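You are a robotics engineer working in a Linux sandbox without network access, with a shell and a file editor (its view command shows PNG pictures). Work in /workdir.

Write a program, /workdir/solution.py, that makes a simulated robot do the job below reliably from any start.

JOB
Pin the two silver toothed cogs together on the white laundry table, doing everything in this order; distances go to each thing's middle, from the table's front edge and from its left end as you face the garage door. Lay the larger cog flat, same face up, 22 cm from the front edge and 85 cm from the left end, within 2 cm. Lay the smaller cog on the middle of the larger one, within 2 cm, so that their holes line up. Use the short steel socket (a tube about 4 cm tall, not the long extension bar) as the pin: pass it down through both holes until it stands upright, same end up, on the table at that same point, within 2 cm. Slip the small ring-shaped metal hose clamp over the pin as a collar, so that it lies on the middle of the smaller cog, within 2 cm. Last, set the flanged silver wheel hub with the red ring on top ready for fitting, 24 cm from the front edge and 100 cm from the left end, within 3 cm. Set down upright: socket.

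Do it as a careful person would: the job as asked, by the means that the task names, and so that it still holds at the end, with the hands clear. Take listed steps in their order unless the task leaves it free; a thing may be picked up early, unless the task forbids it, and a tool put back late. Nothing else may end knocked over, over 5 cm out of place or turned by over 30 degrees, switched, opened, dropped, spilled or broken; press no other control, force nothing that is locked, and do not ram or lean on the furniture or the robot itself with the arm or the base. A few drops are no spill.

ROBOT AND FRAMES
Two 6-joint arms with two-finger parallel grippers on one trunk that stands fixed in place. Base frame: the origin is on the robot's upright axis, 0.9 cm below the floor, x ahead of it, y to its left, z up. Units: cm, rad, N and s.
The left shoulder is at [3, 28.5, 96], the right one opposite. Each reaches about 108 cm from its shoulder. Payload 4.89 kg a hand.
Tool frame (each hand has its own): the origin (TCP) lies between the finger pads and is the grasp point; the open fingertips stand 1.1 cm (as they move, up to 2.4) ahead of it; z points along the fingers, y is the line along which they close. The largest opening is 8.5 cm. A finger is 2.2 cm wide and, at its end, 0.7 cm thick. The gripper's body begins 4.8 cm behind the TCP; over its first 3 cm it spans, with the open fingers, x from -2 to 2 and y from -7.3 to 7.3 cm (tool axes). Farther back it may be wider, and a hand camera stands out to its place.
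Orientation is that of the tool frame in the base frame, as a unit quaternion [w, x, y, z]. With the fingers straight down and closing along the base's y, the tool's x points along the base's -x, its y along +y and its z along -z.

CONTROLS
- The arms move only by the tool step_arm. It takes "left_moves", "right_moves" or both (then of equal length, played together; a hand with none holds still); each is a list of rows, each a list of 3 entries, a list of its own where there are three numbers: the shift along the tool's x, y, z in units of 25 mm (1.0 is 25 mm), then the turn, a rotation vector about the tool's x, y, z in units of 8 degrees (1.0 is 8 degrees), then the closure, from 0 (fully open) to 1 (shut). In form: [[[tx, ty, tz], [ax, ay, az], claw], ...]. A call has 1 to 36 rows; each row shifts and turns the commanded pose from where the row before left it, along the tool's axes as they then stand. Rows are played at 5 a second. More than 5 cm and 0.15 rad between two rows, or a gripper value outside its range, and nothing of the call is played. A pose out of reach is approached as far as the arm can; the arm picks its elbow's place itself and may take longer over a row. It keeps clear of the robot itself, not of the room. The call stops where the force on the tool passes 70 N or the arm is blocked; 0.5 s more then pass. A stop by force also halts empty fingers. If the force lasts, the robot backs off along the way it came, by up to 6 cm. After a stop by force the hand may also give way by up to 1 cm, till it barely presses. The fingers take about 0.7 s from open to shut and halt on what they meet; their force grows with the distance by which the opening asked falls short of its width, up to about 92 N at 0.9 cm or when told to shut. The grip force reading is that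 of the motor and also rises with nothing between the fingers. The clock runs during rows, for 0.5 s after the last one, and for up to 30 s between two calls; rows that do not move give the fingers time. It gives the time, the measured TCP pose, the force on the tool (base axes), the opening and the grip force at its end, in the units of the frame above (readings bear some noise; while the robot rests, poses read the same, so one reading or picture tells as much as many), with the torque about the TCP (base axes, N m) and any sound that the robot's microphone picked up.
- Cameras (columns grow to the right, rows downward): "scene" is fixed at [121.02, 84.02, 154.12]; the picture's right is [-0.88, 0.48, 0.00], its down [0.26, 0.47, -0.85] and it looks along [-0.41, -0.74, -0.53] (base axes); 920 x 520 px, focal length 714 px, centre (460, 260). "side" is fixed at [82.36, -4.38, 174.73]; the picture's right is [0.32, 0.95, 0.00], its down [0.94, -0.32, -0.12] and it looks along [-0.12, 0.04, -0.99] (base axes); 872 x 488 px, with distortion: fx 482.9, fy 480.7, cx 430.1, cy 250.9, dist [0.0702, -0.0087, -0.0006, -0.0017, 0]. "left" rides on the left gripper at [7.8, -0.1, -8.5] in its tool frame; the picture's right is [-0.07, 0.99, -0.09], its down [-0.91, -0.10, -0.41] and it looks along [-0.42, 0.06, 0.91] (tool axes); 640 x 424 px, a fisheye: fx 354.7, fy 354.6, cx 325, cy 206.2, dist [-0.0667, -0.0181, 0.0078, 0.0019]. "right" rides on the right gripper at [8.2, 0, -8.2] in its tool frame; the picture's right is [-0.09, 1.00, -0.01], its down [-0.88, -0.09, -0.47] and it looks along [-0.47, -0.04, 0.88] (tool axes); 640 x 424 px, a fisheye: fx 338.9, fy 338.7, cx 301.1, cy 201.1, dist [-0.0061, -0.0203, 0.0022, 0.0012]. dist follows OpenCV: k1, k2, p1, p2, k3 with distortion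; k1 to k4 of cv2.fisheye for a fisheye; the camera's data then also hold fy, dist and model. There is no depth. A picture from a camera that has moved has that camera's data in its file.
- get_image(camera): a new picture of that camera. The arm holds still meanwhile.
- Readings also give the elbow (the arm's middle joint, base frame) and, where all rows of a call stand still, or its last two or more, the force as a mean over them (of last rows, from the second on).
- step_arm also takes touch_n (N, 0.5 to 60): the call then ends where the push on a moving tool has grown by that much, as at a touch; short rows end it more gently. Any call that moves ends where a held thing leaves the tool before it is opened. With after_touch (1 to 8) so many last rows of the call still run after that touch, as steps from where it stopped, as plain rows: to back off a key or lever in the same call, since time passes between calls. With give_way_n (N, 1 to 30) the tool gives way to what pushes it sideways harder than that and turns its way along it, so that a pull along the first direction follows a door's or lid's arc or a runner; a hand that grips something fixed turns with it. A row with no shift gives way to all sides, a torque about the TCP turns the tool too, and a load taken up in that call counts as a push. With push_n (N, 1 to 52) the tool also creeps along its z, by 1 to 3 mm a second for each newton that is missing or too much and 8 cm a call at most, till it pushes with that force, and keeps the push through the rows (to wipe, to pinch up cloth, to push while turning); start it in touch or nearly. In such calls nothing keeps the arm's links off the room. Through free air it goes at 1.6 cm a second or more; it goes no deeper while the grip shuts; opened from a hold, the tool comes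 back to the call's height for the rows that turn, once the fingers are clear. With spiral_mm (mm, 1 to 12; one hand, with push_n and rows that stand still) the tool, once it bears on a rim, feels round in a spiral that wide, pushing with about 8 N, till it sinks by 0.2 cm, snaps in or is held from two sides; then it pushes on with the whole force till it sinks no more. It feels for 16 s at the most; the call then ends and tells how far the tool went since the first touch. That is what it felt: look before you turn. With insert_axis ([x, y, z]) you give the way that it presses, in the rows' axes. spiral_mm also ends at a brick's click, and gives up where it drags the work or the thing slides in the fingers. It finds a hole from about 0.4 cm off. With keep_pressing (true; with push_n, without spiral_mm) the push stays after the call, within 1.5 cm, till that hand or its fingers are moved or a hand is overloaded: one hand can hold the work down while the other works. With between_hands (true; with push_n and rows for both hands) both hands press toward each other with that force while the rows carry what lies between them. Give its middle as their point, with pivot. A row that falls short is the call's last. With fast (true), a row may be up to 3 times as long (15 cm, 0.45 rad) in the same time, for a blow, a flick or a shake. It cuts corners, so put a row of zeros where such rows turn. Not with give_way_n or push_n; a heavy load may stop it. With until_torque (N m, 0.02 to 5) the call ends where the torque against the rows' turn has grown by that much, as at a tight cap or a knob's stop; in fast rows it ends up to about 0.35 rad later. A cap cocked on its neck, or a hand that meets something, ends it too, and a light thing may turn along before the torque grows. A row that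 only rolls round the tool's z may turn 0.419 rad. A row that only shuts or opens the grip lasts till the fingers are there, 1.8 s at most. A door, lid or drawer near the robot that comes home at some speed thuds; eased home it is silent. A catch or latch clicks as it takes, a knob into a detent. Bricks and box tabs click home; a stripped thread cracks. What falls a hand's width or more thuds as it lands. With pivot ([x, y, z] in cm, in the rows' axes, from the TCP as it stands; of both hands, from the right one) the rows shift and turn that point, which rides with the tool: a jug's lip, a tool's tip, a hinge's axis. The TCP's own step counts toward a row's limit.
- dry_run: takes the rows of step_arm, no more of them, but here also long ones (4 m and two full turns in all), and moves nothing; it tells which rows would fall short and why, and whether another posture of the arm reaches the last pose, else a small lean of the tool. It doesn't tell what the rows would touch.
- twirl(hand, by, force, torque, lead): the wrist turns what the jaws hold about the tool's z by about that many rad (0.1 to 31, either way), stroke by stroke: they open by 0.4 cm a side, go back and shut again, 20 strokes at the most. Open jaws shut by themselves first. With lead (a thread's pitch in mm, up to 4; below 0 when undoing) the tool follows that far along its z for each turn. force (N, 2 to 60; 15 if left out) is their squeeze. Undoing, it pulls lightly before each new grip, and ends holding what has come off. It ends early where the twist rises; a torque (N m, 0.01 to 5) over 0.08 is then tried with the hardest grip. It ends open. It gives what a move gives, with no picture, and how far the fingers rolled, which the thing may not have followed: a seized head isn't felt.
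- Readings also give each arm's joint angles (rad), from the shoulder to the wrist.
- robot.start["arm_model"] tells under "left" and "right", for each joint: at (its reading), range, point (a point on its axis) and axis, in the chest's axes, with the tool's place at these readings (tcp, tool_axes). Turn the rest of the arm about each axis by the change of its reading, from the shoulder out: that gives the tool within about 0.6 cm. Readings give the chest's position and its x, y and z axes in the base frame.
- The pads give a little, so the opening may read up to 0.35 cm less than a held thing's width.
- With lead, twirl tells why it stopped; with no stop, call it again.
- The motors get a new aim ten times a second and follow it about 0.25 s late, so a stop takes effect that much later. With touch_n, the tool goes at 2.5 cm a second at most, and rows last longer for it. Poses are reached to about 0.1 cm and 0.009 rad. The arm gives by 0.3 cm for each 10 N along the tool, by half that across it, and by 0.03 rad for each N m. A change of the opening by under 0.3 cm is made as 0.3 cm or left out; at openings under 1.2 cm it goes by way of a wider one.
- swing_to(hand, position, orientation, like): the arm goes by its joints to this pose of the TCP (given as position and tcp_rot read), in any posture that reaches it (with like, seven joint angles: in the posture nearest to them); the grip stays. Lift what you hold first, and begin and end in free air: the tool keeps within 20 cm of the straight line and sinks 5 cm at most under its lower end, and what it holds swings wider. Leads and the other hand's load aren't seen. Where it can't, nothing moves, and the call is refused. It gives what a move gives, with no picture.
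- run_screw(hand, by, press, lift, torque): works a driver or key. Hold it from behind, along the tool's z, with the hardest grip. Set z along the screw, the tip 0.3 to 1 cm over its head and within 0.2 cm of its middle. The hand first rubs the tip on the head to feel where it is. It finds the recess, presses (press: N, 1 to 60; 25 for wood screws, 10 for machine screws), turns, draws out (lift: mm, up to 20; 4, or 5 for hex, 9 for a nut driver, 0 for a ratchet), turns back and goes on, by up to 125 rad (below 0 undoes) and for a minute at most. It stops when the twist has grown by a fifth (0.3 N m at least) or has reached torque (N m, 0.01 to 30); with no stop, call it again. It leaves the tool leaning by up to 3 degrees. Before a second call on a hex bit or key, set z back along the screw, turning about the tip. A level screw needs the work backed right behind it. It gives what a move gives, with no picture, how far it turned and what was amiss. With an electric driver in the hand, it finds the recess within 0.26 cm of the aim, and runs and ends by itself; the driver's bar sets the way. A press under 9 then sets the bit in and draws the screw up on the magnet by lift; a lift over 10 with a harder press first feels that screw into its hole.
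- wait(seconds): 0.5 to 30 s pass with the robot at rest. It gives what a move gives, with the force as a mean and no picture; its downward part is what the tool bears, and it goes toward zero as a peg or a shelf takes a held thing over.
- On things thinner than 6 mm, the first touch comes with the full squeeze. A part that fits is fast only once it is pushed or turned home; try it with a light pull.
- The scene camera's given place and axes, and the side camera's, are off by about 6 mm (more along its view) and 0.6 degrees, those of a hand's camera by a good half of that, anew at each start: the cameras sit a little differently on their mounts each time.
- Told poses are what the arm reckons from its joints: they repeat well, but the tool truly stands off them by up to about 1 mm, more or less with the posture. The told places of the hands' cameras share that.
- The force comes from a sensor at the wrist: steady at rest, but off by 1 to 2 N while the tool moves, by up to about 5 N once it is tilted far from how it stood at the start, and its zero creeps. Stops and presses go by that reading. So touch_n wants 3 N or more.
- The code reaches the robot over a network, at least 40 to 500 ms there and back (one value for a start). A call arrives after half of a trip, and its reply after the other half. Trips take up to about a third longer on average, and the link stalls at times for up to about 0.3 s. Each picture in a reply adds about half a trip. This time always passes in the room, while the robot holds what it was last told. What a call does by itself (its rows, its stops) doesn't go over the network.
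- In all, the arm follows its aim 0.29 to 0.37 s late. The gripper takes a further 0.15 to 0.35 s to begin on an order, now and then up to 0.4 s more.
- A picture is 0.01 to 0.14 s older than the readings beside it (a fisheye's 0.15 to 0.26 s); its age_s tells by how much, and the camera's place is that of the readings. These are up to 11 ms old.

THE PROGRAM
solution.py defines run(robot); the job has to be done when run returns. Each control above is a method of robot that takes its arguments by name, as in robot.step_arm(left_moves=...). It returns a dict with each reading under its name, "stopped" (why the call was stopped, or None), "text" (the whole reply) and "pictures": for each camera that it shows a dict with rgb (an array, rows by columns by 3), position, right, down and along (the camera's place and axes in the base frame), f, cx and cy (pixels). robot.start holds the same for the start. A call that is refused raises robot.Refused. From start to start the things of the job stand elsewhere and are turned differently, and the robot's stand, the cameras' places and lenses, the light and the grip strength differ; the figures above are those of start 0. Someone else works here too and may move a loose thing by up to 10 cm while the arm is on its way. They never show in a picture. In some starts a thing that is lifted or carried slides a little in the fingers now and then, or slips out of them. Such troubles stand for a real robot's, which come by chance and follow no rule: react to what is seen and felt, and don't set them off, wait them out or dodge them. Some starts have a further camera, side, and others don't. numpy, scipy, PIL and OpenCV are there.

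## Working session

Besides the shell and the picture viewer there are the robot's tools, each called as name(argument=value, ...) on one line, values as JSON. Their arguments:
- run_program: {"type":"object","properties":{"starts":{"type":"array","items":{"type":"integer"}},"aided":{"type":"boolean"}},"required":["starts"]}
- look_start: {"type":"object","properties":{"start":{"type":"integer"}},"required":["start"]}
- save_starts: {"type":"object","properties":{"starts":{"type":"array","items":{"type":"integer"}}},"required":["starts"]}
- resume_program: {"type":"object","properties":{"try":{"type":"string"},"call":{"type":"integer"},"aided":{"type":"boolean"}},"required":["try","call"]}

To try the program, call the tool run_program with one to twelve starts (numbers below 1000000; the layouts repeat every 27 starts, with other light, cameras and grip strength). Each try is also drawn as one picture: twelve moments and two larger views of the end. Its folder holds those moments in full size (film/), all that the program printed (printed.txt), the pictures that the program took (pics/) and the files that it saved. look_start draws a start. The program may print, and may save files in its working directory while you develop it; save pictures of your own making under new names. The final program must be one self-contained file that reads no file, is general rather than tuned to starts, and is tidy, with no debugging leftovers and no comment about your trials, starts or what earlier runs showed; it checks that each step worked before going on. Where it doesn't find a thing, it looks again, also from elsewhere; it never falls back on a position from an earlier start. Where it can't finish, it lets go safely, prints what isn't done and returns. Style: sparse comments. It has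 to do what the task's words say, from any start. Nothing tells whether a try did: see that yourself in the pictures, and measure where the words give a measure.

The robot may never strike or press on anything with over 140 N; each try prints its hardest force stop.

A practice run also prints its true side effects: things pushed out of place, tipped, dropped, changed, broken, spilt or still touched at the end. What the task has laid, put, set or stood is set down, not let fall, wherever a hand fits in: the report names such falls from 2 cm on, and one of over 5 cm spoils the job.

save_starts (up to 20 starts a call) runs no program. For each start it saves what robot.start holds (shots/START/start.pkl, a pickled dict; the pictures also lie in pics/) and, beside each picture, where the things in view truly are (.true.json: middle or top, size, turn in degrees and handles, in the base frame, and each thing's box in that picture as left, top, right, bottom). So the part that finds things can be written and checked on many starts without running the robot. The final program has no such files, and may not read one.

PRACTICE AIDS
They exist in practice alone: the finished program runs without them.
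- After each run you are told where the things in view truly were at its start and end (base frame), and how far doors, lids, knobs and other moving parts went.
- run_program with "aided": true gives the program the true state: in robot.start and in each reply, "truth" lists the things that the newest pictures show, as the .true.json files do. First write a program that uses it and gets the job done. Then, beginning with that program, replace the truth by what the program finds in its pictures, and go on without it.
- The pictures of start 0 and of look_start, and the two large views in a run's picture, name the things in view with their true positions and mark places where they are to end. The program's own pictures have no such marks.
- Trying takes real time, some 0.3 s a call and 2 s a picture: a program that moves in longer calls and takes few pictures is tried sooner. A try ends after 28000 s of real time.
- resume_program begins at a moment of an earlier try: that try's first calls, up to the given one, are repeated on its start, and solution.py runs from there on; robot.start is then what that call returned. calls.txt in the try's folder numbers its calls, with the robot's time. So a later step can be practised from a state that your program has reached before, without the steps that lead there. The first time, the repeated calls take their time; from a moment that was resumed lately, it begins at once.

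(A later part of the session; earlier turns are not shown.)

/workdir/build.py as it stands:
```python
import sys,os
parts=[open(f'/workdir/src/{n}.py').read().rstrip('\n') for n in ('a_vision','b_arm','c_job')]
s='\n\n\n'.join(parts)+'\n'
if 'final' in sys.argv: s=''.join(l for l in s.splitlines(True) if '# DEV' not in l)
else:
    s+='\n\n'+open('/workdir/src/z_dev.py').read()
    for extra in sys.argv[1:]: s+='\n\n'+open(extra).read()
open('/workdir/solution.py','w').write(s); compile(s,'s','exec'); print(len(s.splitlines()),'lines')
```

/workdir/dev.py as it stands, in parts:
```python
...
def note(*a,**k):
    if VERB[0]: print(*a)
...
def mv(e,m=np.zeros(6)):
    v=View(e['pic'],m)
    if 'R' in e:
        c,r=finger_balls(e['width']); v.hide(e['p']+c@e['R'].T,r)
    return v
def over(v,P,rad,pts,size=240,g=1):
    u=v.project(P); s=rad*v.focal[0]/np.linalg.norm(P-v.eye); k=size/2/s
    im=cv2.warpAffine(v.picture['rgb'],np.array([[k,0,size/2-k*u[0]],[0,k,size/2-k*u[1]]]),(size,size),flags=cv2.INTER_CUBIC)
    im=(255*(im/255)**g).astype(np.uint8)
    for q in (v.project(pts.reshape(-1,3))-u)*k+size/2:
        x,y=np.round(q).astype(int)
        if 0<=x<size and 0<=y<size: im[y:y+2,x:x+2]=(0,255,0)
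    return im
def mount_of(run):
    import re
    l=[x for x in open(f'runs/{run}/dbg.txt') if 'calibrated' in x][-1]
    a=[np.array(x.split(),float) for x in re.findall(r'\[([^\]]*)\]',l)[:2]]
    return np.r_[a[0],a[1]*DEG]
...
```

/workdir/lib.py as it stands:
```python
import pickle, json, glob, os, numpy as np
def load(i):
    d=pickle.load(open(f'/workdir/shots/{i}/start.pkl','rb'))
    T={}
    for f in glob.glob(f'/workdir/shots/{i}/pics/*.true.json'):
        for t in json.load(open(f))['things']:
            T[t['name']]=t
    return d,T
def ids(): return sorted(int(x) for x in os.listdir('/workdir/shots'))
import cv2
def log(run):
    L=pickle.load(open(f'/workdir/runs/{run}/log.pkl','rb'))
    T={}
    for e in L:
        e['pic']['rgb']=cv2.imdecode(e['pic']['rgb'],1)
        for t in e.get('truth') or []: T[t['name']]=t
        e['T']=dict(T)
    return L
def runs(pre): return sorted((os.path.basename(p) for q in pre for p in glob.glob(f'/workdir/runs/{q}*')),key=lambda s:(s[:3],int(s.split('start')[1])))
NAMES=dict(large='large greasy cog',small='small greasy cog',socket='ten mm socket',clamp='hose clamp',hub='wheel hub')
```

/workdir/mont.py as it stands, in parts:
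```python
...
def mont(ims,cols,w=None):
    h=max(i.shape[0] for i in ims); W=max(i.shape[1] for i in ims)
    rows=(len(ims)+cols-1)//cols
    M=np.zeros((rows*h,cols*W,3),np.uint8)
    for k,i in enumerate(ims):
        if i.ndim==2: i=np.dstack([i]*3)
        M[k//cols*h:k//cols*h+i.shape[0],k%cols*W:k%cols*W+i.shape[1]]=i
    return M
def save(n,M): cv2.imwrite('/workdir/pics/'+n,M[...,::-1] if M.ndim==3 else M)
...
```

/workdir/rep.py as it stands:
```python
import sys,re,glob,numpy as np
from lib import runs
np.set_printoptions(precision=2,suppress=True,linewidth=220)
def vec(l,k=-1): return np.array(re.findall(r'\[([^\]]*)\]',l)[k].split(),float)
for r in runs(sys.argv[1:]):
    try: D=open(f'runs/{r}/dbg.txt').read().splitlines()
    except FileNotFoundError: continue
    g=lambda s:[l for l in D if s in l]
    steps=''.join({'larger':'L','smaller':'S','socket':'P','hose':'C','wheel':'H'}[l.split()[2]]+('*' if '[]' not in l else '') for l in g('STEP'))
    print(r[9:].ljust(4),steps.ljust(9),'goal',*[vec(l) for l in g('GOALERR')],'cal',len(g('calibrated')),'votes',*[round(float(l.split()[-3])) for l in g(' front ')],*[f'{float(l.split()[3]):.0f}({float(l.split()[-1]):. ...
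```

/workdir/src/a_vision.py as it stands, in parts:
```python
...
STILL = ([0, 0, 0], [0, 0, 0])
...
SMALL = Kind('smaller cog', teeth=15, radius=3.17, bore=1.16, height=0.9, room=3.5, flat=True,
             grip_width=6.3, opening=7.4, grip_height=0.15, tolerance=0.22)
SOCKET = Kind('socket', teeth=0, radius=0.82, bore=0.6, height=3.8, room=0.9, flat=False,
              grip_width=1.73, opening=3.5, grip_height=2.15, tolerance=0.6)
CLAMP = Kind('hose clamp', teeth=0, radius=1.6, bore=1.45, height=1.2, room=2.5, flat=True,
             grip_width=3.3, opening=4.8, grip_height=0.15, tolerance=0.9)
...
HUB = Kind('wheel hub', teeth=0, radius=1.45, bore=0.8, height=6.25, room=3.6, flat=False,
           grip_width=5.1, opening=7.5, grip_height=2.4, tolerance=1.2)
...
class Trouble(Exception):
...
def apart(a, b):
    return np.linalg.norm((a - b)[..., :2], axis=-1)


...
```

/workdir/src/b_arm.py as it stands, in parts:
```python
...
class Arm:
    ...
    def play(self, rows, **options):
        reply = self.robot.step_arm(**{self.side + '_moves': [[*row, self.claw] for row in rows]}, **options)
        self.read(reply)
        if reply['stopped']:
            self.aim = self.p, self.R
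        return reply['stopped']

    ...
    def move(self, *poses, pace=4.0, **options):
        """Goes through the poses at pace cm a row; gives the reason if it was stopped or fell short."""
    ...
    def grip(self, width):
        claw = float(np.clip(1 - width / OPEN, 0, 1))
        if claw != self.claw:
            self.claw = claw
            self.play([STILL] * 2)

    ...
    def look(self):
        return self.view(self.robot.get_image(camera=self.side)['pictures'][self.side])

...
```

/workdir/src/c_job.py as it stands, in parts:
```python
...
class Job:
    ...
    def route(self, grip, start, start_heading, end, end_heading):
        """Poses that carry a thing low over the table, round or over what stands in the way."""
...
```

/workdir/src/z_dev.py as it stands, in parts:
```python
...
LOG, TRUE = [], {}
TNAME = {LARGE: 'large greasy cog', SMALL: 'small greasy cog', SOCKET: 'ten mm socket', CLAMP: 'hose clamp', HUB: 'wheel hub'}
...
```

run_program(starts=[5,26,0,10,21,24], aided=true)

```text
start 5: the program ran to its end; ended at 423 s after 167 calls; force stops 0; side effects: none; picture: runs/012_start5/film.png
truly, at the start (base frame, cm): large greasy cog middle [73.0, -15.5, 75.6], turned 99.0 degrees; laundry table top [103.6, -2.8, 75.1], turned -84.0 degrees; small greasy cog middle [76.1, 2.6, 75.6], turned 16.0 degrees; ten mm socket middle [96.7, 4.0, 77.0], turned 58.0 degrees; hose clamp middle [76.0, -5.7, 75.7], turned -129.0 degrees; wheel hub middle [101.0, -9.3, 77.7], turned -4.0 degrees; face cloth middle [79.5, 35.0, 75.4], its own corners [[93.4, 19.7, 75.4], [94.8, 47.9, 75.4], [66.4, 49.7, 75.4], [65.1, 21.6, 75.4]], 100% lying open
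truly, at the end (base frame, cm): large greasy cog middle [88.6, -4.2, 75.6], turned 102.0 degrees; laundry table top [103.6, -2.8, 75.1], turned -84.0 degrees; small greasy cog middle [88.6, -4.1, 76.5], turned 8.0 degrees; ten mm socket middle [88.6, -4.1, 77.0], turned 52.0 degrees; hose clamp middle [88.3, -4.4, 77.5], turned -139.0 degrees; wheel hub middle [92.5, -18.8, 77.7], turned -8.0 degrees; hub bearing middle [92.5, -18.8, 80.8], slid to 0.0 (shut 0.0, open 1.1); socket extension middle [104.8, 15.7, 75.7], turned 96.0 degrees
truly, parts that move: hub bearing slides from 0 (shut) to 11 (open) mm: 0 at the start, 0 to 0 on the way, 0 at the end; kitchen scale tare button slides from 0 (shut) to 2 (open) mm: -0 at the start, -0 to -0 on the way, -0 at the end; clothespin jaw turns from 0 (shut) to 15 (open) degrees: -0 at the start, -0 to -0 on the way, -0 at the end; clothespin jaw turns from 0 (shut) to 15 (open) degrees: -0 at the start, -0 to -0 on the way, -0 at the end; clothespin jaw turns from 0 (shut) to 15 (open) degrees: -0 at the start, -0 to -0 on the way, -0 at the end; clothespin jaw turns from 0 (shut) to 15 (open) degrees: -0 at the start, -0 to -0 on the way, -0 at the end

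start 26: the program ran to its end; ended at 427 s after 151 calls; force stops 0; side effects: none; picture: runs/012_start26/film.png
truly, at the start (base frame, cm): large greasy cog middle [78.0, -0.3, 76.9], turned -92.0 degrees; laundry table top [95.9, -5.9, 76.5], turned -84.0 degrees; small greasy cog middle [76.5, 11.1, 76.9], turned -97.0 degrees; ten mm socket middle [99.6, -2.0, 78.4], turned -135.0 degrees; hose clamp middle [64.1, -5.0, 77.1], turned 51.0 degrees; wheel hub middle [91.7, 1.1, 79.1], turned 176.0 degrees; face cloth middle [71.8, 31.9, 76.8], its own corners [[85.7, 16.7, 76.8], [87.1, 44.8, 76.8], [58.7, 46.6, 76.8], [57.4, 18.5, 76.8]], 100% lying open; plastic cup middle [94.0, 46.7, 82.0], turned 50.0 degrees; kibble tub middle [85.5, 59.2, 83.5], turned -101.0 degrees; pet bowl middle [63.1, 62.2, 79.2], turned 105.0 degrees; hub bearing middle [91.7, 1.1, 82.2], slid to 0.0 (shut 0.0, open 1.1); socket extension middle [101.2, 18.5, 77.1], turned 152.0 degrees
truly, at the end (base frame, cm): large greasy cog middle [81.1, -7.6, 76.9], turned -97.0 degrees; laundry table top [95.9, -5.9, 76.5], turned -84.0 degrees; small greasy cog middle [81.1, -7.6, 77.8], turned -110.0 degrees; ten mm socket middle [81.0, -7.6, 78.4], turned -143.0 degrees; hose clamp middle [81.3, -7.4, 78.9], turned 51.0 degrees; wheel hub middle [84.7, -22.4, 79.1], turned 162.0 degrees; hub bearing middle [84.7, -22.4, 82.2], slid to 0.0 (shut 0.0, open 1.1)
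truly, parts that move: hub bearing slides from 0 (shut) to 11 (open) mm: 0 at the start, 0 to 0 on the way, 0 at the end; clothespin jaw turns from 0 (shut) to 15 (open) degrees: -0 at the start, -0 to -0 on the way, -0 at the end; clothespin jaw turns from 0 (shut) to 15 (open) degrees: -0 at the start, -0 to -0 on the way, -0 at the end; clothespin jaw turns from 0 (shut) to 15 (open) degrees: -0 at the start, -0 to -0 on the way, -0 at the end

start 0: the program ran to its end; ended at 370 s after 149 calls; force stops 0; side effects: none; picture: runs/012_start0/film.png
truly, at the start (base frame, cm): large greasy cog middle [74.7, -8.8, 77.3], turned -34.0 degrees; laundry table top [99.4, -7.5, 76.9], turned -87.0 degrees; small greasy cog middle [75.0, 6.8, 77.3], turned -65.0 degrees; ten mm socket middle [95.5, -0.3, 78.8], turned -26.0 degrees; hose clamp middle [83.5, 11.9, 77.5], turned -156.0 degrees; wheel hub middle [100.4, -11.8, 79.5], turned -88.0 degrees; face cloth middle [77.1, 31.4, 77.2], its own corners [[90.3, 15.5, 77.2], [93.0, 43.5, 77.2], [64.7, 46.7, 77.2], [62.1, 18.6, 77.2]], 100% lying open
truly, at the end (base frame, cm): large greasy cog middle [84.5, -8.7, 77.3], turned -37.0 degrees; laundry table top [99.4, -7.5, 76.9], turned -87.0 degrees; small greasy cog middle [84.5, -8.7, 78.2], turned -78.0 degrees; ten mm socket middle [84.4, -8.7, 78.8], turned -29.0 degrees; hose clamp middle [84.5, -9.1, 79.3], turned -89.0 degrees; wheel hub middle [87.5, -23.5, 79.5], turned -93.0 degrees; hub bearing middle [87.5, -23.5, 82.6], slid to 0.0 (shut 0.0, open 1.1); pet bowl middle [72.0, 61.9, 79.6], turned 105.0 degrees
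truly, parts that move: hub bearing slides from 0 (shut) to 11 (open) mm: 0 at the start, 0 to 0 on the way, 0 at the end; kitchen scale tare button slides from 0 (shut) to 2 (open) mm: -0 at the start, -0 to -0 on the way, -0 at the end; clothespin jaw turns from 0 (shut) to 15 (open) degrees: -0 at the start, -0 to -0 on the way, -0 at the end; clothespin jaw turns from 0 (shut) to 15 (open) degrees: -0 at the start, -0 to -0 on the way, -0 at the end; clothespin jaw turns from 0 (shut) to 15 (open) degrees: -0 at the start, -0 to -0 on the way, -0 at the end; clothespin jaw turns from 0 (shut) to 15 (open) degrees: -0 at the start, -0 to -0 on the way, -0 at the end

start 10: the program ran to its end; ended at 401 s after 159 calls; force stops 0; side effects: none; picture: runs/012_start10/film.png
truly, at the start (base frame, cm): large greasy cog middle [82.6, -20.0, 77.3], turned 145.0 degrees; laundry table top [97.3, -9.5, 76.9], turned -86.0 degrees; small greasy cog middle [85.3, 4.6, 77.3], turned -163.0 degrees; ten mm socket middle [95.2, 3.0, 78.8], turned 157.0 degrees; hose clamp middle [68.9, 8.1, 77.5], turned -58.0 degrees; wheel hub middle [108.8, -24.0, 79.5], turned -6.0 degrees; face cloth middle [74.4, 29.1, 77.2], its own corners [[87.9, 13.4, 77.2], [90.0, 41.5, 77.2], [61.8, 44.2, 77.2], [59.6, 16.1, 77.2]], 100% lying open
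truly, at the end (base frame, cm): large greasy cog middle [82.7, -10.7, 77.3], turned 150.0 degrees; laundry table top [97.3, -9.5, 76.9], turned -86.0 degrees; small greasy cog middle [82.6, -10.7, 78.2], turned -172.0 degrees; ten mm socket middle [82.7, -10.8, 78.8], turned 151.0 degrees; hose clamp middle [82.9, -11.1, 79.3], turned -62.0 degrees; wheel hub middle [85.8, -25.5, 79.5], turned -4.0 degrees; hub bearing middle [85.8, -25.5, 82.6], slid to 0.0 (shut 0.0, open 1.1); pet bowl middle [67.7, 61.0, 79.6], turned 107.0 degrees
truly, parts that move: hub bearing slides from 0 (shut) to 11 (open) mm: 0 at the start, 0 to 0 on the way, 0 at the end; clothespin jaw turns from 0 (shut) to 15 (open) degrees: -0 at the start, -0 to -0 on the way, -0 at the end; clothespin jaw turns from 0 (shut) to 15 (open) degrees: -0 at the start, -0 to -0 on the way, -0 at the end; clothespin jaw turns from 0 (shut) to 15 (open) degrees: -0 at the start, -0 to -0 on the way, -0 at the end; clothespin jaw turns from 0 (shut) to 15 (open) degrees: -0 at the start, -0 to -0 on the way, -0 at the end

start 21: the program ran to its end; ended at 340 s after 143 calls; force stops 0; side effects: none; picture: runs/012_start21/film.png
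truly, at the start (base frame, cm): large greasy cog middle [72.2, -11.4, 76.9], turned -175.0 degrees; laundry table top [95.0, -11.0, 76.4], turned -87.0 degrees; small greasy cog middle [76.1, 6.7, 76.9], turned -179.0 degrees; ten mm socket middle [90.0, -1.2, 78.3], turned 61.0 degrees; hose clamp middle [60.8, 0.0, 77.0], turned -174.0 degrees; wheel hub middle [101.9, -9.3, 79.0], turned 162.0 degrees; face cloth middle [72.6, 27.9, 76.7], its own corners [[85.9, 12.0, 76.7], [88.4, 40.1, 76.7], [60.2, 43.1, 76.7], [57.6, 15.1, 76.7]], 100% lying open; plastic cup middle [98.8, 40.9, 82.0], turned 47.0 degrees; pet bowl middle [67.6, 59.9, 79.2], turned 62.0 degrees; socket extension middle [99.5, 14.4, 77.0], turned 78.0 degrees; kibble tub middle [87.3, 60.1, 83.4], turned -133.0 degrees
truly, at the end (base frame, cm): large greasy cog middle [80.2, -12.1, 76.9], turned -178.0 degrees; laundry table top [95.0, -11.0, 76.4], turned -87.0 degrees; small greasy cog middle [80.1, -12.2, 77.8], turned 168.0 degrees; ten mm socket middle [80.2, -12.1, 78.3], turned 57.0 degrees; hose clamp middle [79.9, -11.9, 78.8], turned 171.0 degrees; wheel hub middle [83.1, -27.0, 79.0], turned 152.0 degrees; hub bearing middle [83.1, -27.0, 82.1], slid to 0.0 (shut 0.0, open 1.1); pet bowl middle [67.6, 59.9, 79.2], turned 62.0 degrees
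truly, parts that move: hub bearing slides from 0 (shut) to 11 (open) mm: 0 at the start, 0 to 0 on the way, 0 at the end; kitchen scale tare button slides from 0 (shut) to 2 (open) mm: -0 at the start, -0 to -0 on the way, -0 at the end; clothespin jaw turns from 0 (shut) to 15 (open) degrees: -0 at the start, -0 to -0 on the way, -0 at the end

start 24: the program ran to its end; ended at 363 s after 149 calls; force stops 0; side effects: none; picture: runs/012_start24/film.png
truly, at the start (base frame, cm): large greasy cog middle [79.8, -2.1, 75.9], turned -15.0 degrees; laundry table top [96.0, -8.7, 75.5], turned -86.0 degrees; small greasy cog middle [75.4, 7.5, 75.9], turned -179.0 degrees; ten mm socket middle [97.8, 4.2, 77.4], turned -153.0 degrees; hose clamp middle [75.4, -27.2, 76.1], turned -100.0 degrees; wheel hub middle [99.1, -9.4, 78.1], turned -171.0 degrees; face cloth middle [73.4, 30.1, 75.8], its own corners [[86.7, 14.3, 75.8], [89.2, 42.3, 75.8], [61.0, 45.3, 75.8], [58.5, 17.2, 75.8]], 100% lying open
truly, at the end (base frame, cm): large greasy cog middle [81.1, -9.7, 75.9], turned -21.0 degrees; laundry table top [96.0, -8.7, 75.5], turned -86.0 degrees; small greasy cog middle [81.0, -9.7, 76.8], turned 169.0 degrees; ten mm socket middle [81.0, -9.8, 77.4], turned -156.0 degrees; hose clamp middle [81.0, -10.1, 77.9], turned -94.0 degrees; wheel hub middle [83.9, -24.6, 78.1], turned -178.0 degrees; hub bearing middle [83.9, -24.6, 81.2], slid to 0.0 (shut 0.0, open 1.1); pet bowl middle [69.8, 56.3, 78.2], turned 58.0 degrees
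truly, parts that move: hub bearing slides from 0 (shut) to 11 (open) mm: 0 at the start, 0 to 0 on the way, 0 at the end; clothespin jaw turns from 0 (shut) to 15 (open) degrees: -0 at the start, -0 to -0 on the way, -0 at the end; clothespin jaw turns from 0 (shut) to 15 (open) degrees: -0 at the start, -0 to -0 on the way, -0 at the end; kitchen scale tare button slides from 0 (shut) to 2 (open) mm: -0 at the start, -0 to -0 on the way, -0 at the end; clothespin jaw turns from 0 (shut) to 15 (open) degrees: -0 at the start, -0 to -0 on the way, -0 at the end; clothespin jaw turns from 0 (shut) to 15 (open) degrees: -0 at the start, -0 to -0 on the way, -0 at the end
```

```bash
cd /workdir && python3 rep.py 012; for r in runs/012*; do echo $r; grep -E "FIRST|stretch|calibrated|lowered|plan" $r/dbg.txt | cut -c1-150; done
```

```text
0    LSPCH     goal [ 0.08 -0.43 -0.05] cal 2 votes 60 24(-0) likely 4 low 5 off 0.03 0.17 0.1 0.02 0.09 slid | 149/55 END 369.3
5    LSPCH     goal [ 0.01  0.21 -0.01] cal 2 votes 67 29(10) 70(0) likely 5 low 5 off 0.08 0.1 0.04 0.06 0.18 slid | 167/64 END 422.6
10   LSPCH     goal [ 0.25 -0.14 -0.07] cal 2 votes 78 55(8) 102(0) likely 4 low 5 off 0.03 0.07 0.09 0.14 0.14 slid | 159/59 END 400.4
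21   LSPCH     goal [ 0.2  -0.31  0.07] cal 1 votes 65 72(-2) likely 5 low 5 off 0.06 0.14 0.15 0.07 0.07 slid | 143/53 END 340.1
24   LSPCH     goal [ 0.02  0.01 -0.  ] cal 2 votes 90 60(-8) likely 4 low 5 off 0.01 0.13 0.05 0.01 0.1 slid | 149/55 END 363.0
26   LSPCH     goal [ 0.06 -0.18 -0.04] cal 2 votes 100 58(-8) likely 4 low 5 off 0.0 0.07 0.06 0.06 0.18 slid | 151/55 END 426.7
runs/012_start0
21/13 calibrated [ 0.04  0.01 -0.03] [0.03 0.56 0.27] 0.27 [ 3.96 -0.16] ERR [-0.01 -0.07 -0.05] tilt 0
30/17 FIRST hose clamp
40/22 other stretch 93.47
42/23 plan larger cog 0.0 15.0 15.0 7.9 0.18
51/25   lowered [0. 0. 0.] 0.01 ERR [ 0.07 -0.05 -0.04] tilt 0
57/27 other stretch 93.49
59/28 plan smaller cog 0.0 90.0 90.0 6.3 0.38
69/30   lowered [0. 0. 0.] -0.02 ERR [-0.07 -0.05 -0.07] tilt 0
76/32 other stretch 99.05
78/33 plan socket 20.0 15.0 15.0 1.73 0.3
87/35   lowered [0. 0. 0.] 0.0 ERR [-0.01 -0.09 -0.05] tilt 0
94/37 other stretch 93.36
111/45 calibrated [ 0.2   0.09 -0.31] [ 0.06 -0.11  0.15] 0.97 [1.54 0.12] ERR [-0.17 -0.03 -0.  ] tilt 0
113/46 plan hose clamp 10.0 122.91 45.0 3.3 1.03
123/48   lowered [0. 0. 0.] -0.04 ERR [-0.1  -0.1  -0.09] tilt 0
130/50 other stretch 99.07
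133/51 plan wheel hub 25.0 15.0 15.0 5.1 0.55
142/53   lowered [0. 0. 0.] 0.0 ERR [ 0.02 -0.05 -0.05] tilt 0
runs/012_start10
21/13 calibrated [ 0.04  0.02 -0.08] [-0.07  0.03 -0.24] 0.48 [ 3.96 -0.08] ERR [-0.04  0.06 -0.07] tilt 0
36/20 FIRST smaller cog
46/25 other stretch 98.48
48/26 plan larger cog 0.0 15.0 15.0 7.9 0.05
57/28   lowered [0. 0. 0.] 0.01 ERR [-0.    0.04 -0.06] tilt 0
63/30 other stretch 92.93
80/38 calibrated [0.24 0.17 0.08] [-0.14 -0.06  0.42] 0.33 [ 3.17 -0.13] ERR [ 0.02 -0.04 -0.03] tilt 0
82/39 plan smaller cog 10.0 15.0 15.0 6.3 0.55
92/41   lowered [0. 0. 0.] 0.03 ERR [-0.    0.01 -0.04] tilt 0
101/44 other stretch 99.96
104/45 plan socket 25.0 15.0 15.0 1.73 0.55
113/47   lowered [0. 0. 0.] 0.01 ERR [-0.03 -0.03 -0.06] tilt 1
120/49 other stretch 93.07
123/50 plan hose clamp 10.0 16.84 15.0 3.3 0.56
133/52   lowered [0. 0. 0.] -0.01 ERR [-0.03 -0.01 -0.08] tilt 1
140/54 other stretch 104.44
143/55 plan wheel hub 40.0 15.0 15.0 5.1 1.3
152/57   lowered [0. 0. 0.] 0.01 ERR [-0.01 -0.01 -0.06] tilt 0
runs/012_start21
21/13 calibrated [-0.37  0.1  -0.28] [-0.06  0.45  0.19] 0.43 [ 3.96 -0.14] ERR [ 0.01 -0.07  0.07] tilt 0
30/17 FIRST wheel hub
50/27 other stretch 91.84
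52/28 plan larger cog 0.0 15.0 15.0 7.9 0.36
61/30   lowered [0. 0. 0.] 0.02 ERR [ 0.03 -0.02  0.09] tilt 0
67/32 other stretch 91.84
69/33 plan smaller cog 0.0 120.0 120.0 6.3 0.55
79/35   lowered [0. 0. 0.] 0.0 ERR [-0.02 -0.02  0.07] tilt 0
86/37 other stretch 94.48
88/38 plan socket 15.0 15.0 15.0 1.73 0.07
97/40   lowered [0. 0. 0.] 0.02 ERR [0.02 0.02 0.09] tilt 0
106/43 other stretch 91.83
108/44 plan hose clamp 0.0 135.15 135.0 3.3 1.05
118/46   lowered [0. 0. 0.] 0.01 ERR [ 0.01 -0.06  0.08] tilt 0
125/48 other stretch 108.79
127/49 plan wheel hub 30.0 15.0 15.0 5.1 0.8
136/51   lowered [0. 0. 0.] 0.0 ERR [-0.    0.06  0.07] tilt 0
runs/012_start24
21/13 calibrated [-0.04  0.05  0.07] [ 0.04 -0.35  0.01] 0.24 [ 3.97 -0.14] ERR [ 0.03 -0.09 -0.  ] tilt 0
30/17 FIRST hose clamp
40/22 other stretch 91.15
42/23 plan larger cog 0.0 15.0 15.0 7.9 0.27
51/25   lowered [0. 0. 0.] -0.01 ERR [-0.05  0.   -0.01] tilt 0
57/27 other stretch 91.14
59/28 plan smaller cog 0.0 105.0 105.0 6.3 0.46
69/30   lowered [0. 0. 0.] 0.02 ERR [-0.03 -0.05  0.02] tilt 0
76/32 other stretch 99.23
78/33 plan socket 40.0 30.0 30.0 1.73 1.42
87/35   lowered [0. 0. 0.] -0.01 ERR [ 0.01 -0.04 -0.01] tilt 0
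94/37 other stretch 97.78
111/45 calibrated [-0.11 -0.54 -0.2 ] [ 0.05 -0.02 -0.21] 1.2 [1.57 0.07] ERR [-0.04 -0.07 -0.11] tilt 0
113/46 plan hose clamp 25.0 40.74 45.0 3.3 1.39
123/48   lowered [0. 0. 0.] 0.01 ERR [-0.02 -0.12  0.01] tilt 0
130/50 other stretch 98.62
133/51 plan wheel hub 20.0 15.0 15.0 5.1 0.3
142/53   lowered [0. 0. 0.] 0.01 ERR [ 0.01 -0.11  0.01] tilt 0
runs/012_start26
21/13 calibrated [ 0.03 -0.05 -0.64] [-0.47 -0.03 -0.1 ] 0.48 [ 3.96 -0.08] ERR [-0.02 -0.02 -0.04] tilt 0
30/17 FIRST socket
40/22 other stretch 90.0
42/23 plan larger cog 0.0 15.0 15.0 7.9 0.1
51/25   lowered [0. 0. 0.] 0.02 ERR [-0.01  0.04 -0.02] tilt 0
57/27 other stretch 90.0
59/28 plan smaller cog 0.0 120.0 120.0 6.3 0.45
69/30   lowered [0. 0. 0.] 0.0 ERR [ 0.03 -0.03 -0.04] tilt 0
76/32 other stretch 103.45
93/40 calibrated [ 0.18  0.27 -0.28] [-0.63  0.01  0.34] 0.49 [0.81 0.11] ERR [ 0.05 -0.08 -0.26] tilt 0
96/41 plan socket 35.0 15.0 15.0 1.73 3.47
105/43   lowered [0. 0. 0.] 0.01 ERR [-0.01 -0.08 -0.03] tilt 0
112/45 other stretch 82.5
115/46 plan hose clamp 0.0 8.14 15.0 3.3 0.03
125/48   lowered [0. 0. 0.] -0.01 ERR [-0.01  0.1  -0.05] tilt 0
132/50 other stretch 101.57
135/51 plan wheel hub 30.0 15.0 15.0 5.1 0.8
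144/53   lowered [0. 0. 0.] -0.02 ERR [ 0.03 -0.1  -0.06] tilt 0
runs/012_start5
21/13 calibrated [-0.02  0.06  0.35] [ 0.21 -0.1  -0.38] 0.43 [ 3.96 -0.13] ERR [-0.01 -0.04 -0.01] tilt 0
36/20 FIRST socket
54/29 other stretch 94.67
56/30 plan larger cog 5.0 15.0 15.0 7.9 0.33
65/32   lowered [0. 0. 0.] 0.0 ERR [ 0.02  0.01 -0.01] tilt 0
73/35 other stretch 94.61
75/36 plan smaller cog 5.0 15.0 15.0 6.3 0.3
85/38   lowered [0. 0. 0.] 0.02 ERR [-0.   -0.04  0.01] tilt 0
92/40 other stretch 98.27
109/48 calibrated [ 0.1  -0.39  0.4 ] [ 0.13  0.15 -0.  ] 0.34 [ 0.8 -0.1] ERR [-0.05  0.05  0.12] tilt 0
111/49 plan socket 20.0 15.0 15.0 1.73 0.3
120/51   lowered [0. 0. 0.] 0.01 ERR [-0.03  0.04  0.  ] tilt 0
129/54 other stretch 90.84
132/55 plan hose clamp 5.0 21.97 15.0 3.3 0.33
142/57   lowered [0. 0. 0.] -0.02 ERR [-0.1  -0.04 -0.03] tilt 0
149/59 other stretch 107.98
151/60 plan wheel hub 25.0 15.0 15.0 5.1 0.55
160/62   lowered [0. 0. 0.] -0.01 ERR [-0.17 -0.07 -0.02] tilt 0
```

```bash
cd /workdir && grep -B1 -A3 "held thing" runs/0*/dbg.txt | cut -c1-230
```

```text
runs/006_start1/dbg.txt-  width 7.92 40.0 [-0.6 -0.3  3.6]
runs/006_start1/dbg.txt:   stopped stopped in row 3 (right hand): the held thing left the tool; the commanded pose is now the measured one [ 74.83 -35.44  79.88] [-1.1 -0.2  0.5]
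runs/006_start1/dbg.txt-  lifted {'name': 'large greasy cog', 'centre': [74.8, -35.4, 76.9], 'size': [8.0, 8.0, 0.9], 'yaw': -50.0, 'tilt': 0, 'foot_top_z': [76.5, 77.4]} [ 74.8 -35.4  76.5]
runs/006_start1/dbg.txt-  over {'name': 'large greasy cog', 'centre': [74.8, -35.4, 76.9], 'size': [8.0, 8.0, 0.9], 'yaw': -50.0, 'tilt': 0, 'foot_top_z': [76.5, 77.4]} [ 77.88217157 -23.93207305  76.5       ] 7.2
runs/006_start1/dbg.txt-   stopped stopped in row 13 (right hand): the force on the tool changed by as much as was asked; the commanded pose now lies on the row's line, as far along as the tool got [ 77.89 -23.97  78.07] [-0.4 -0.
--
runs/006_start14/dbg.txt-  lifted {'name': 'small greasy cog', 'centre': [72.0, -2.9, 79.4], 'size': [6.4, 6.4, 0.9], 'yaw': -89.0, 'tilt': 0, 'foot_top_z': [78.9, 79.8]} [72.  -2.8 76.7]
runs/006_start14/dbg.txt:   stopped stopped in row 5 (right hand): the held thing left the tool; the commanded pose is now the measured one [ 72.79 -12.05  80.87] [ 0.5  0.3 -1.1]
runs/006_start14/dbg.txt-  over {'name': 'small greasy cog', 'centre': [72.5, -8.0, 77.2], 'size': [6.4, 6.4, 0.9], 'yaw': -93.0, 'tilt': 0, 'foot_top_z': [76.7, 77.6]} [ 80.2 -22.7  77.6] 5.56
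runs/006_start14/dbg.txt-   stopped stopped in row 9 (right hand): the force on the tool changed by as much as was asked; the commanded pose now lies on the row's line, as far along as the tool got [ 80.2  -22.75  79.52] [ 0.7 -0.
runs/006_start14/dbg.txt-  down [ 0.         -0.05       -0.04954545]
--
runs/006_start9/dbg.txt-  lifted {'name': 'large greasy cog', 'centre': [87.7, -24.6, 77.9], 'size': [8.0, 8.0, 0.9], 'yaw': 44.0, 'tilt': 0, 'foot_top_z': [77.4, 78.3]} [ 87.7 -24.6  75.5]
runs/006_start9/dbg.txt:   stopped stopped in row 7 (right hand): the held thing left the tool; the commanded pose is now the measured one [ 80.07 -13.21  78.93] [ 0.5 -0.1 -0.2]
runs/006_start9/dbg.txt-  over {'name': 'large greasy cog', 'centre': [82.4, -16.8, 76.0], 'size': [8.0, 8.0, 0.9], 'yaw': 49.0, 'tilt': 0, 'foot_top_z': [75.5, 76.4]} [85.65707953 -9.00733614 75.5       ] 7.22
runs/006_start9/dbg.txt-   stopped stopped in row 12 (right hand): the force on the tool changed by as much as was asked; the commanded pose now lies on the row's line, as far along as the tool got [85.66 -9.01 77.16] [0.3 0.  1.5
runs/006_start9/dbg.txt-  down [ 0.00292047 -0.00266386  0.23887324]
--
runs/009_start1/dbg.txt-98/41 route 19 20.9 [1.7 1.7 1.7 1.7 1.7 1.7 1.7 1.7 1.7 1.7 1.7 1.7 1.7 2.4 2.4 2.4 2.4 2.4 2.4]
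runs/009_start1/dbg.txt:99/41 STOPPED stopped in row 11 (right hand): the held thing left the tool; the commanded pose is now the measured one
runs/009_start1/dbg.txt-106/43   seen socket 0.6 1.0 -0.02 0 ERR [-1.41 -2.78 -0.01] tilt 0
runs/009_start1/dbg.txt-106/43   seen socket 3.5 1.01 0.42 0 ERR [ 0.01 -0.   -0.01] tilt 0
runs/009_start1/dbg.txt-108/44   seen socket 0.6 1.0 0.42 0 ERR [ 0.    0.01 -0.01] tilt 0
--
runs/011_start38/dbg.txt-65/29 route 19 19.77 [1.7 1.7 1.7 1.7 1.7 1.7 1.7 1.7 1.7 1.7 1.7 1.7 1.7 1.7 1.7 1.7 1.7 1.7 1.7]
runs/011_start38/dbg.txt:66/29 STOPPED stopped in row 13 (left hand): the held thing left the tool; the commanded pose is now the measured one
runs/011_start38/dbg.txt-73/31   seen smaller cog 0.6 0.99 -0.0 0.07 ERR [-1.68 -3.9  -0.02] tilt 0
runs/011_start38/dbg.txt-73/31   seen smaller cog 3.5 1.0 0.39 0.5 ERR [-0.02 -0.01 -0.02] tilt 0
runs/011_start38/dbg.txt-75/32   seen smaller cog 0.6 1.0 0.41 0.48 ERR [ 0.02 -0.   -0.02] tilt 0
```

```bash
cd /workdir && cat > inj2.py <<'E'
CASES = {
    -7.5: dict(drop={SMALL: [5.5, 3.0], SOCKET: [2.2], CLAMP: [4.6, 2.8]}),
    -19.4: dict(drop={SMALL: [4.4], CLAMP: [1.6]}, aim={SOCKET: [1.6, 0.6]}, blind=1),
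    -20.6: dict(drop={SMALL: [6.8], CLAMP: [3.6]}, aim={SMALL: [0.5], CLAMP: [0.9]}, quit=HUB),
    -18.3: dict(drop={SOCKET: [0.8], CLAMP: [1.0, 2.0]}),
}
def case():
    return CASES[min(CASES, key=lambda y: abs(y - TRUE['laundry table']['top'][1]))]
_carry, _lower, _approach = Job.carry, Job.lower, Job.approach
def carry(self, grip, *ends):
    drops = case().get('drop', {}).get(grip.kind)
    if not drops or apart(ends[2], self.goal) > 2:
        ok = _carry(self, grip, *ends)
        if case().get('quit') is grip.kind: raise Trouble('a test asked for it')
        return ok
    d = drops.pop(0); poses = self.route(grip, *ends)
    fine = [q._replace(p=a.p + (q.p - a.p) * t) for a, q in zip(poses, poses[1:]) for t in np.linspace(0, 1, 12)]
    stop = min(fine, key=lambda q: abs(apart(q.p, poses[-1].p) - d))
    self.arm.move(*[q for q in poses if apart(q.p, poses[-1].p) > d], stop, pace=1.3)
    self.arm.grip(grip.width + 0.6); self.arm.play([STILL] * 2); self.arm.look()
    note('DROPPED', d, TRUE[TNAME[grip.kind]])
    return False
def lower(self, grip, target, heading, feel):
    aims = case().get('aim', {}).get(grip.kind)
    if aims: target = target + [0, aims.pop(0), 0]; note('MISAIMED')
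    return _lower(self, grip, target, heading, feel)
def approach(self, views):
    if case().pop('blind', 0):
        self.z = 74.0; del views[:]; note('BLIND'); return None
    return _approach(self, views)
Job.carry, Job.lower, Job.approach = carry, lower, approach
E
python3 build.py inj2.py
```

```text
1061 lines
```

run_program(starts=[0,2,3,4], aided=true)

```text
start 0: the program ran to its end; ended at 229 s after 101 calls; force stops 0; side effects: greasy cog doesn't lie flat; picture: runs/013_start0/film.png
truly, at the start (base frame, cm): large greasy cog middle [74.7, -8.8, 77.3], turned -34.0 degrees; laundry table top [99.4, -7.5, 76.9], turned -87.0 degrees; small greasy cog middle [75.0, 6.8, 77.3], turned -65.0 degrees; ten mm socket middle [95.5, -0.3, 78.8], turned -26.0 degrees; hose clamp middle [83.5, 11.9, 77.5], turned -156.0 degrees; wheel hub middle [100.4, -11.8, 79.5], turned -88.0 degrees; face cloth middle [77.1, 31.4, 77.2], its own corners [[90.3, 15.5, 77.2], [93.0, 43.5, 77.2], [64.7, 46.7, 77.2], [62.1, 18.6, 77.2]], 100% lying open
truly, at the end (base frame, cm): large greasy cog middle [84.5, -8.7, 77.3], turned -37.0 degrees; laundry table top [99.4, -7.5, 76.9], turned -87.0 degrees; small greasy cog middle [81.7, -3.8, 77.9], turned -78.0 degrees; ten mm socket middle [95.5, -0.3, 78.8], turned -26.0 degrees; hose clamp middle [83.5, 11.9, 77.5], turned -156.0 degrees; wheel hub middle [100.4, -11.8, 79.5], turned -88.0 degrees; hub bearing middle [100.4, -11.8, 82.6], slid to 0.0 (shut 0.0, open 1.1); cereal box middle [129.5, -12.8, 85.9], turned -90.0 degrees; socket extension middle [105.3, 13.6, 77.5], turned 93.0 degrees; rice box middle [129.5, 5.9, 85.9], turned -75.0 degrees; pet bowl middle [72.0, 61.9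, 79.6], turned 105.0 degrees; face cloth middle [125.1, -41.3, 78.2], its own corners [[131.6, -47.3, 77.2], [131.6, -46.4, 77.7], [133.6, -46.1, 77.8], [131.7, -47.5, 79.0]], 28% lying open
truly, parts that move: hub bearing slides from 0 (shut) to 11 (open) mm: 0 at the start, 0 to 0 on the way, 0 at the end; kitchen scale tare button slides from 0 (shut) to 2 (open) mm: -0 at the start, -0 to -0 on the way, -0 at the end; clothespin jaw turns from 0 (shut) to 15 (open) degrees: -0 at the start, -0 to -0 on the way, -0 at the end
Stopped, as the smaller cog was not found. Not in place: smaller cog, socket, hose clamp, wheel hub.

start 2: the program ran to its end; ended at 236 s after 113 calls; force stops 0; side effects: greasy cog doesn't lie flat; picture: runs/013_start2/film.png
truly, at the start (base frame, cm): large greasy cog middle [73.3, -15.6, 76.3], turned -89.0 degrees; laundry table top [94.3, -19.4, 75.9], turned -92.0 degrees; small greasy cog middle [77.9, -5.8, 76.3], turned 18.0 degrees; ten mm socket middle [89.2, -4.7, 77.8], turned -109.0 degrees; hose clamp middle [70.7, -30.4, 76.5], turned 126.0 degrees; wheel hub middle [88.5, -15.7, 78.5], turned -94.0 degrees; face cloth middle [75.7, 21.4, 76.2], its own corners [[87.4, 4.4, 76.2], [92.6, 32.0, 76.2], [64.8, 37.8, 76.2], [59.6, 10.1, 76.2]], 100% lying open; pet bowl middle [72.3, 49.5, 78.6], turned 119.0 degrees; hub bearing middle [88.5, -15.7, 81.6], slid to 0.0 (shut 0.0, open 1.1)
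truly, at the end (base frame, cm): large greasy cog middle [79.5, -19.0, 76.3], turned -93.0 degrees; laundry table top [94.3, -19.4, 75.9], turned -92.0 degrees; small greasy cog middle [79.1, -14.0, 77.0], turned 11.0 degrees; ten mm socket middle [89.2, -4.7, 77.8], turned -109.0 degrees; hose clamp middle [70.7, -30.4, 76.5], turned 126.0 degrees; wheel hub middle [88.5, -15.7, 78.5], turned -94.0 degrees; hub bearing middle [88.5, -15.7, 81.6], slid to 0.0 (shut 0.0, open 1.1); socket extension middle [101.0, 5.7, 76.5], turned 85.0 degrees
truly, parts that move: hub bearing slides from 0 (shut) to 11 (open) mm: 0 at the start, 0 to 0 on the way, 0 at the end; kitchen scale tare button slides from 0 (shut) to 2 (open) mm: -0 at the start, -0 to -0 on the way, -0 at the end; clothespin jaw turns from 0 (shut) to 15 (open) degrees: -0 at the start, -0 to -0 on the way, -0 at the end; clothespin jaw turns from 0 (shut) to 15 (open) degrees: -0 at the start, -0 to -0 on the way, -0 at the end; clothespin jaw turns from 0 (shut) to 15 (open) degrees: -0 at the start, -0 to -0 on the way, -0 at the end
Stopped, as the smaller cog was not found. Not in place: smaller cog, socket, hose clamp, wheel hub.

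start 3: the program ran to its end; ended at 503 s after 209 calls; force stops 0; side effects: none; picture: runs/013_start3/film.png
truly, at the start (base frame, cm): large greasy cog middle [79.4, -35.5, 77.1], turned 168.0 degrees; laundry table top [98.3, -20.6, 76.7], turned -91.0 degrees; small greasy cog middle [80.6, -5.3, 77.1], turned 89.0 degrees; ten mm socket middle [100.0, -9.7, 78.6], turned 10.0 degrees; hose clamp middle [64.2, -23.8, 77.3], turned 3.0 degrees; wheel hub middle [107.4, -26.2, 79.3], turned -87.0 degrees; face cloth middle [78.9, 19.8, 77.0], its own corners [[90.9, 3.0, 77.0], [95.6, 30.8, 77.0], [67.6, 36.0, 77.0], [63.0, 8.2, 77.0]], 100% lying open; pet bowl middle [73.4, 47.2, 79.4], turned 84.0 degrees; dish towel middle [79.7, -80.4, 77.2], its own corners [[88.7, -60.8, 77.0], [88.3, -61.0, 77.6], [84.6, -100.7, 77.6], [85.0, -100.8, 77.0]], 55% lying open; kibble tub middle [93.3, 46.6, 83.7], turned -81.0 degrees
truly, at the end (base frame, cm): large greasy cog middle [83.4, -20.7, 77.1], turned 179.0 degrees; laundry table top [98.3, -20.6, 76.7], turned -91.0 degrees; small greasy cog middle [83.4, -20.7, 78.0], turned 65.0 degrees; ten mm socket middle [83.5, -20.5, 78.6], turned 6.0 degrees; hose clamp middle [83.9, -20.1, 79.1], turned -30.0 degrees; wheel hub middle [85.2, -35.6, 79.3], turned -91.0 degrees; hub bearing middle [85.2, -35.6, 82.4], slid to 0.0 (shut 0.0, open 1.1); face cloth middle [121.4, -56.2, 78.0], its own corners [[127.5, -62.6, 77.0], [127.6, -61.7, 77.5], [129.6, -61.6, 77.6], [127.5, -62.8, 78.7]], 28% lying open; cereal box middle [127.1, -37.7, 85.7], turned -58.0 degrees; socket extension middle [106.8, 2.7, 77.2], turned 89.0 degrees
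truly, parts that move: hub bearing slides from 0 (shut) to 11 (open) mm: 0 at the start, 0 to 0 on the way, 0 at the end; kitchen scale tare button slides from 0 (shut) to 2 (open) mm: -0 at the start, -0 to -0 on the way, -0 at the end; clothespin jaw turns from 0 (shut) to 15 (open) degrees: -0 at the start, -0 to -0 on the way, -0 at the end; clothespin jaw turns from 0 (shut) to 15 (open) degrees: -0 at the start, -0 to -0 on the way, -0 at the end; clothespin jaw turns from 0 (shut) to 15 (open) degrees: -0 at the start, -0 to -0 on the way, -0 at the end; clothespin jaw turns from 0 (shut) to 15 (open) degrees: -0 at the start, -0 to -0 on the way, -0 at the end
Stopped, as a test asked for it. Not in place: wheel hub.

start 4: the program ran to its end; ended at 304 s after 123 calls; force stops 0; side effects: socket tipped; picture: runs/013_start4/film.png
truly, at the start (base frame, cm): large greasy cog middle [65.3, -25.9, 75.7], turned -114.0 degrees; laundry table top [96.4, -18.3, 75.3], turned -90.0 degrees; small greasy cog middle [70.2, -6.5, 75.7], turned -97.0 degrees; ten mm socket middle [76.9, -6.2, 77.2], turned 179.0 degrees; hose clamp middle [76.1, -35.2, 75.9], turned 126.0 degrees; wheel hub middle [100.4, -22.1, 77.9], turned -172.0 degrees; face cloth middle [76.3, 21.8, 75.6], its own corners [[88.6, 5.2, 75.6], [92.8, 33.1, 75.6], [64.8, 37.8, 75.6], [60.6, 9.9, 75.6]], 100% lying open
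truly, at the end (base frame, cm): large greasy cog middle [81.3, -18.3, 75.7], turned -111.0 degrees; laundry table top [96.4, -18.3, 75.3], turned -90.0 degrees; small greasy cog middle [81.4, -18.3, 76.6], turned -109.0 degrees; ten mm socket middle [81.6, -19.0, 77.8], turned 171.0 degrees; hose clamp middle [76.1, -35.2, 75.9], turned 126.0 degrees; wheel hub middle [100.4, -22.1, 77.9], turned -172.0 degrees; hub bearing middle [100.4, -22.1, 81.0], slid to 0.0 (shut 0.0, open 1.1); socket extension middle [99.7, 0.0, 75.9], turned 90.0 degrees
truly, parts that move: hub bearing slides from 0 (shut) to 11 (open) mm: 0 at the start, 0 to 0 on the way, 0 at the end; kitchen scale tare button slides from 0 (shut) to 2 (open) mm: -0 at the start, -0 to -0 on the way, -0 at the end; clothespin jaw turns from 0 (shut) to 15 (open) degrees: -0 at the start, -0 to -0 on the way, -0 at the end; clothespin jaw turns from 0 (shut) to 15 (open) degrees: -0 at the start, -0 to -0 on the way, -0 at the end; clothespin jaw turns from 0 (shut) to 15 (open) degrees: -0 at the start, -0 to -0 on the way, -0 at the end; clothespin jaw turns from 0 (shut) to 15 (open) degrees: -0 at the start, -0 to -0 on the way, -0 at the end
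Stopped, as the socket was not found. Not in place: socket, hose clamp, wheel hub.
```

```bash
cd /workdir && python3 rep.py 013; for r in runs/013*; do echo $r; grep -E "DROPPED|MISAIMED|BLIND|STEP|lowered" $r/dbg.txt | sed "s/'name'.*'size'//" | cut -c1-130; done
```

```text
0    LSS       goal [ 0.08 -0.44 -0.07] cal 1 votes 59 23(-0) likely 7 low 1 off 0.05 slid | 101/44 END 229.0
2    LSS       goal [ 0.08 -0.17  0.02] cal 1 votes 69 31(-4) likely 7 low 1 off 0.06 slid | 113/49 END 236.1
3    LSSSSPCCH goal [-0.05 -0.34  0.01] cal 1 votes 60 44(14) 106(1) likely 4 low 6 off 0.03 0.34 0.24 0.18 0.08 0.59 slid | 209/67 END 502.8
4    LSP       goal [ 0.02 -0.16 -0.01] cal 1 votes 76 43(6) likely 8 low 2 off 0.11 0.14 slid | 123/51 END 303.1
runs/013_start0
40/22 STEP larger cog []
51/25   lowered [0. 0. 0.] 0.01 ERR [ 0.02  0.01 -0.06] tilt 0
57/27 STEP smaller cog []
70/30 DROPPED 5.5 {: [6.4, 6.4, 0.9], 'yaw': -78.0, 'tilt': 11, 'foot_top_z': [76.7, 79.2]}
75/31 STEP smaller cog []
runs/013_start2
0/3 BLIND
46/24 STEP larger cog []
57/27   lowered [0. 0. 0.] 0.02 ERR [-0.02 -0.04  0.04] tilt 0
63/29 STEP smaller cog []
76/32 DROPPED 4.4 {: [6.4, 6.4, 0.9], 'yaw': 11.0, 'tilt': 12, 'foot_top_z': [75.8, 78.2]}
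81/33 STEP smaller cog []
runs/013_start3
46/25 STEP larger cog []
57/28   lowered [0. 0. 0.] -0.02 ERR [-0.06  0.03 -0.01] tilt 0
63/30 STEP smaller cog []
76/33 DROPPED 6.8 {: [6.4, 6.4, 0.9], 'yaw': 71.0, 'tilt': 0, 'foot_top_z': [76.7, 77.6]}
81/34 STEP smaller cog []
92/37 MISAIMED
93/37   lowered [0. 0. 0.] -0.01 ERR [-0.02  0.08 -0.  ] tilt 0
100/39 STEP smaller cog []
112/42   lowered [0. 0. 0.] 0.02 ERR [0.02 0.1  0.03] tilt 0
119/44 STEP smaller cog []
131/47   lowered [0. 0. 0.] 0.01 ERR [-0.03  0.04  0.02] tilt 0
138/49 STEP socket []
149/52   lowered [0. 0. 0.] 0.02 ERR [-0.07  0.02  0.03] tilt 0
156/54 STEP hose clamp []
169/57 DROPPED 3.6 {: [4.1, 3.3, 1.2], 'yaw': -32.0, 'tilt': 0, 'foot_top_z': [76.7, 77.9]}
178/60 STEP hose clamp []
189/63 MISAIMED
190/63   lowered [0. 0. 0.] -0.01 ERR [-0.09 -0.01 -0.  ] tilt 0
197/65 STEP wheel hub []
runs/013_start4
40/22 STEP larger cog []
51/25   lowered [0. 0. 0.] 0.01 ERR [-0.01 -0.06  0.  ] tilt 0
57/27 STEP smaller cog []
69/30   lowered [0. 0. 0.] -0.02 ERR [-0.    0.   -0.03] tilt 0
76/32 STEP socket []
88/35 DROPPED 0.8 {: [1.8, 1.7, 3.8], 'yaw': 176.0, 'tilt': 5, 'foot_top_z': [77.0, 81.0]}
```

```bash
cd /workdir && tail -n +1 runs/013_start0/dbg.txt | sed -n '/DROPPED/,$p' | cut -c1-120 | head -12; sed -n '/DROPPED/,$p' runs/013_start4/dbg.txt | cut -c1-120 | head -6; cat > t_v.py <<'E'
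from dev import *
ims=[]
for run,ks,n in (('013_start0',(30,31,32),'small'),('013_start2',(32,33,34),'small'),('013_start4',(35,36,37),'socket')):
    L=log(run); m=mount_of(run)
    for k in ks:
        e=L[k]; v=mv(e,m); P=np.array(e['T'][NAMES[n]]['centre'])
        ims.append(lab(over(v,P,7 if n=='small' else 4,P[None],400),f"{run} {k} {e['T'][NAMES[n]]['tilt']}"))
save('m.png',mont(ims,3))
E
python3 t_v.py
```

```text
70/30 DROPPED 5.5 {'name': 'small greasy cog', 'centre': [81.7, -3.8, 77.9], 'size': [6.4, 6.4, 0.9], 'yaw': -78.0, 'til
75/31 STEP smaller cog []
77/32   seen smaller cog 0.6 1.01 0.35 0.08 ERR [-0.03 -0.03  0.13] tilt 11
77/32   seen smaller cog 3.5 1.01 0.35 0.08 ERR [-0.03 -0.03  0.13] tilt 11
81/34   likely smaller cog [ 0.1   0.09  0.02  0.    0.    0.    0.01 -0.    0.   -0.  ]
83/35   seen smaller cog 0.6 1.02 0.19 0.08 ERR [19.01 -8.04  0.13] tilt 11
83/35   seen smaller cog 3.5 1.02 0.19 0.08 ERR [19.01 -8.04  0.13] tilt 11
85/36   seen smaller cog 0.6 1.0 0.38 0.17 ERR [-0.08  0.04  0.13] tilt 11
85/36   seen smaller cog 3.5 1.0 0.38 0.17 ERR [-0.08  0.04  0.13] tilt 11
87/37   seen smaller cog 0.6 0.97 0.03 0.16 ERR [ 4.31 -5.43  1.03] tilt 11
87/37   seen smaller cog 3.5 0.99 0.13 0.15 ERR [ 2.86 -4.99  1.03] tilt 11
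91/39   likely smaller cog [ 0.1   0.01  0.01  0.    0.01 -0.   -0.01 -0.01  0.    0.  ]
88/35 DROPPED 0.8 {'name': 'ten mm socket', 'centre': [81.2, -17.7, 79.0], 'size': [1.8, 1.7, 3.8], 'yaw': 176.0, 'tilt'
95/37   seen socket 0.6 1.0 0.04 0 ERR [-0.37  1.04  1.39] tilt 55
95/37   seen socket 3.5 1.01 0.15 0 ERR [ 0.23 -0.78  1.39] tilt 55
95/37   likely socket [-0.04  0.03  0.06 -0.01  0.   -0.01 -0.    0.03 -0.02  0.02]
97/38   seen socket 0.6 0.99 0.08 0 ERR [1.78 0.1  1.39] tilt 55
97/38   seen socket 3.5 0.99 0.08 0 ERR [1.78 0.1  1.39] tilt 55
```

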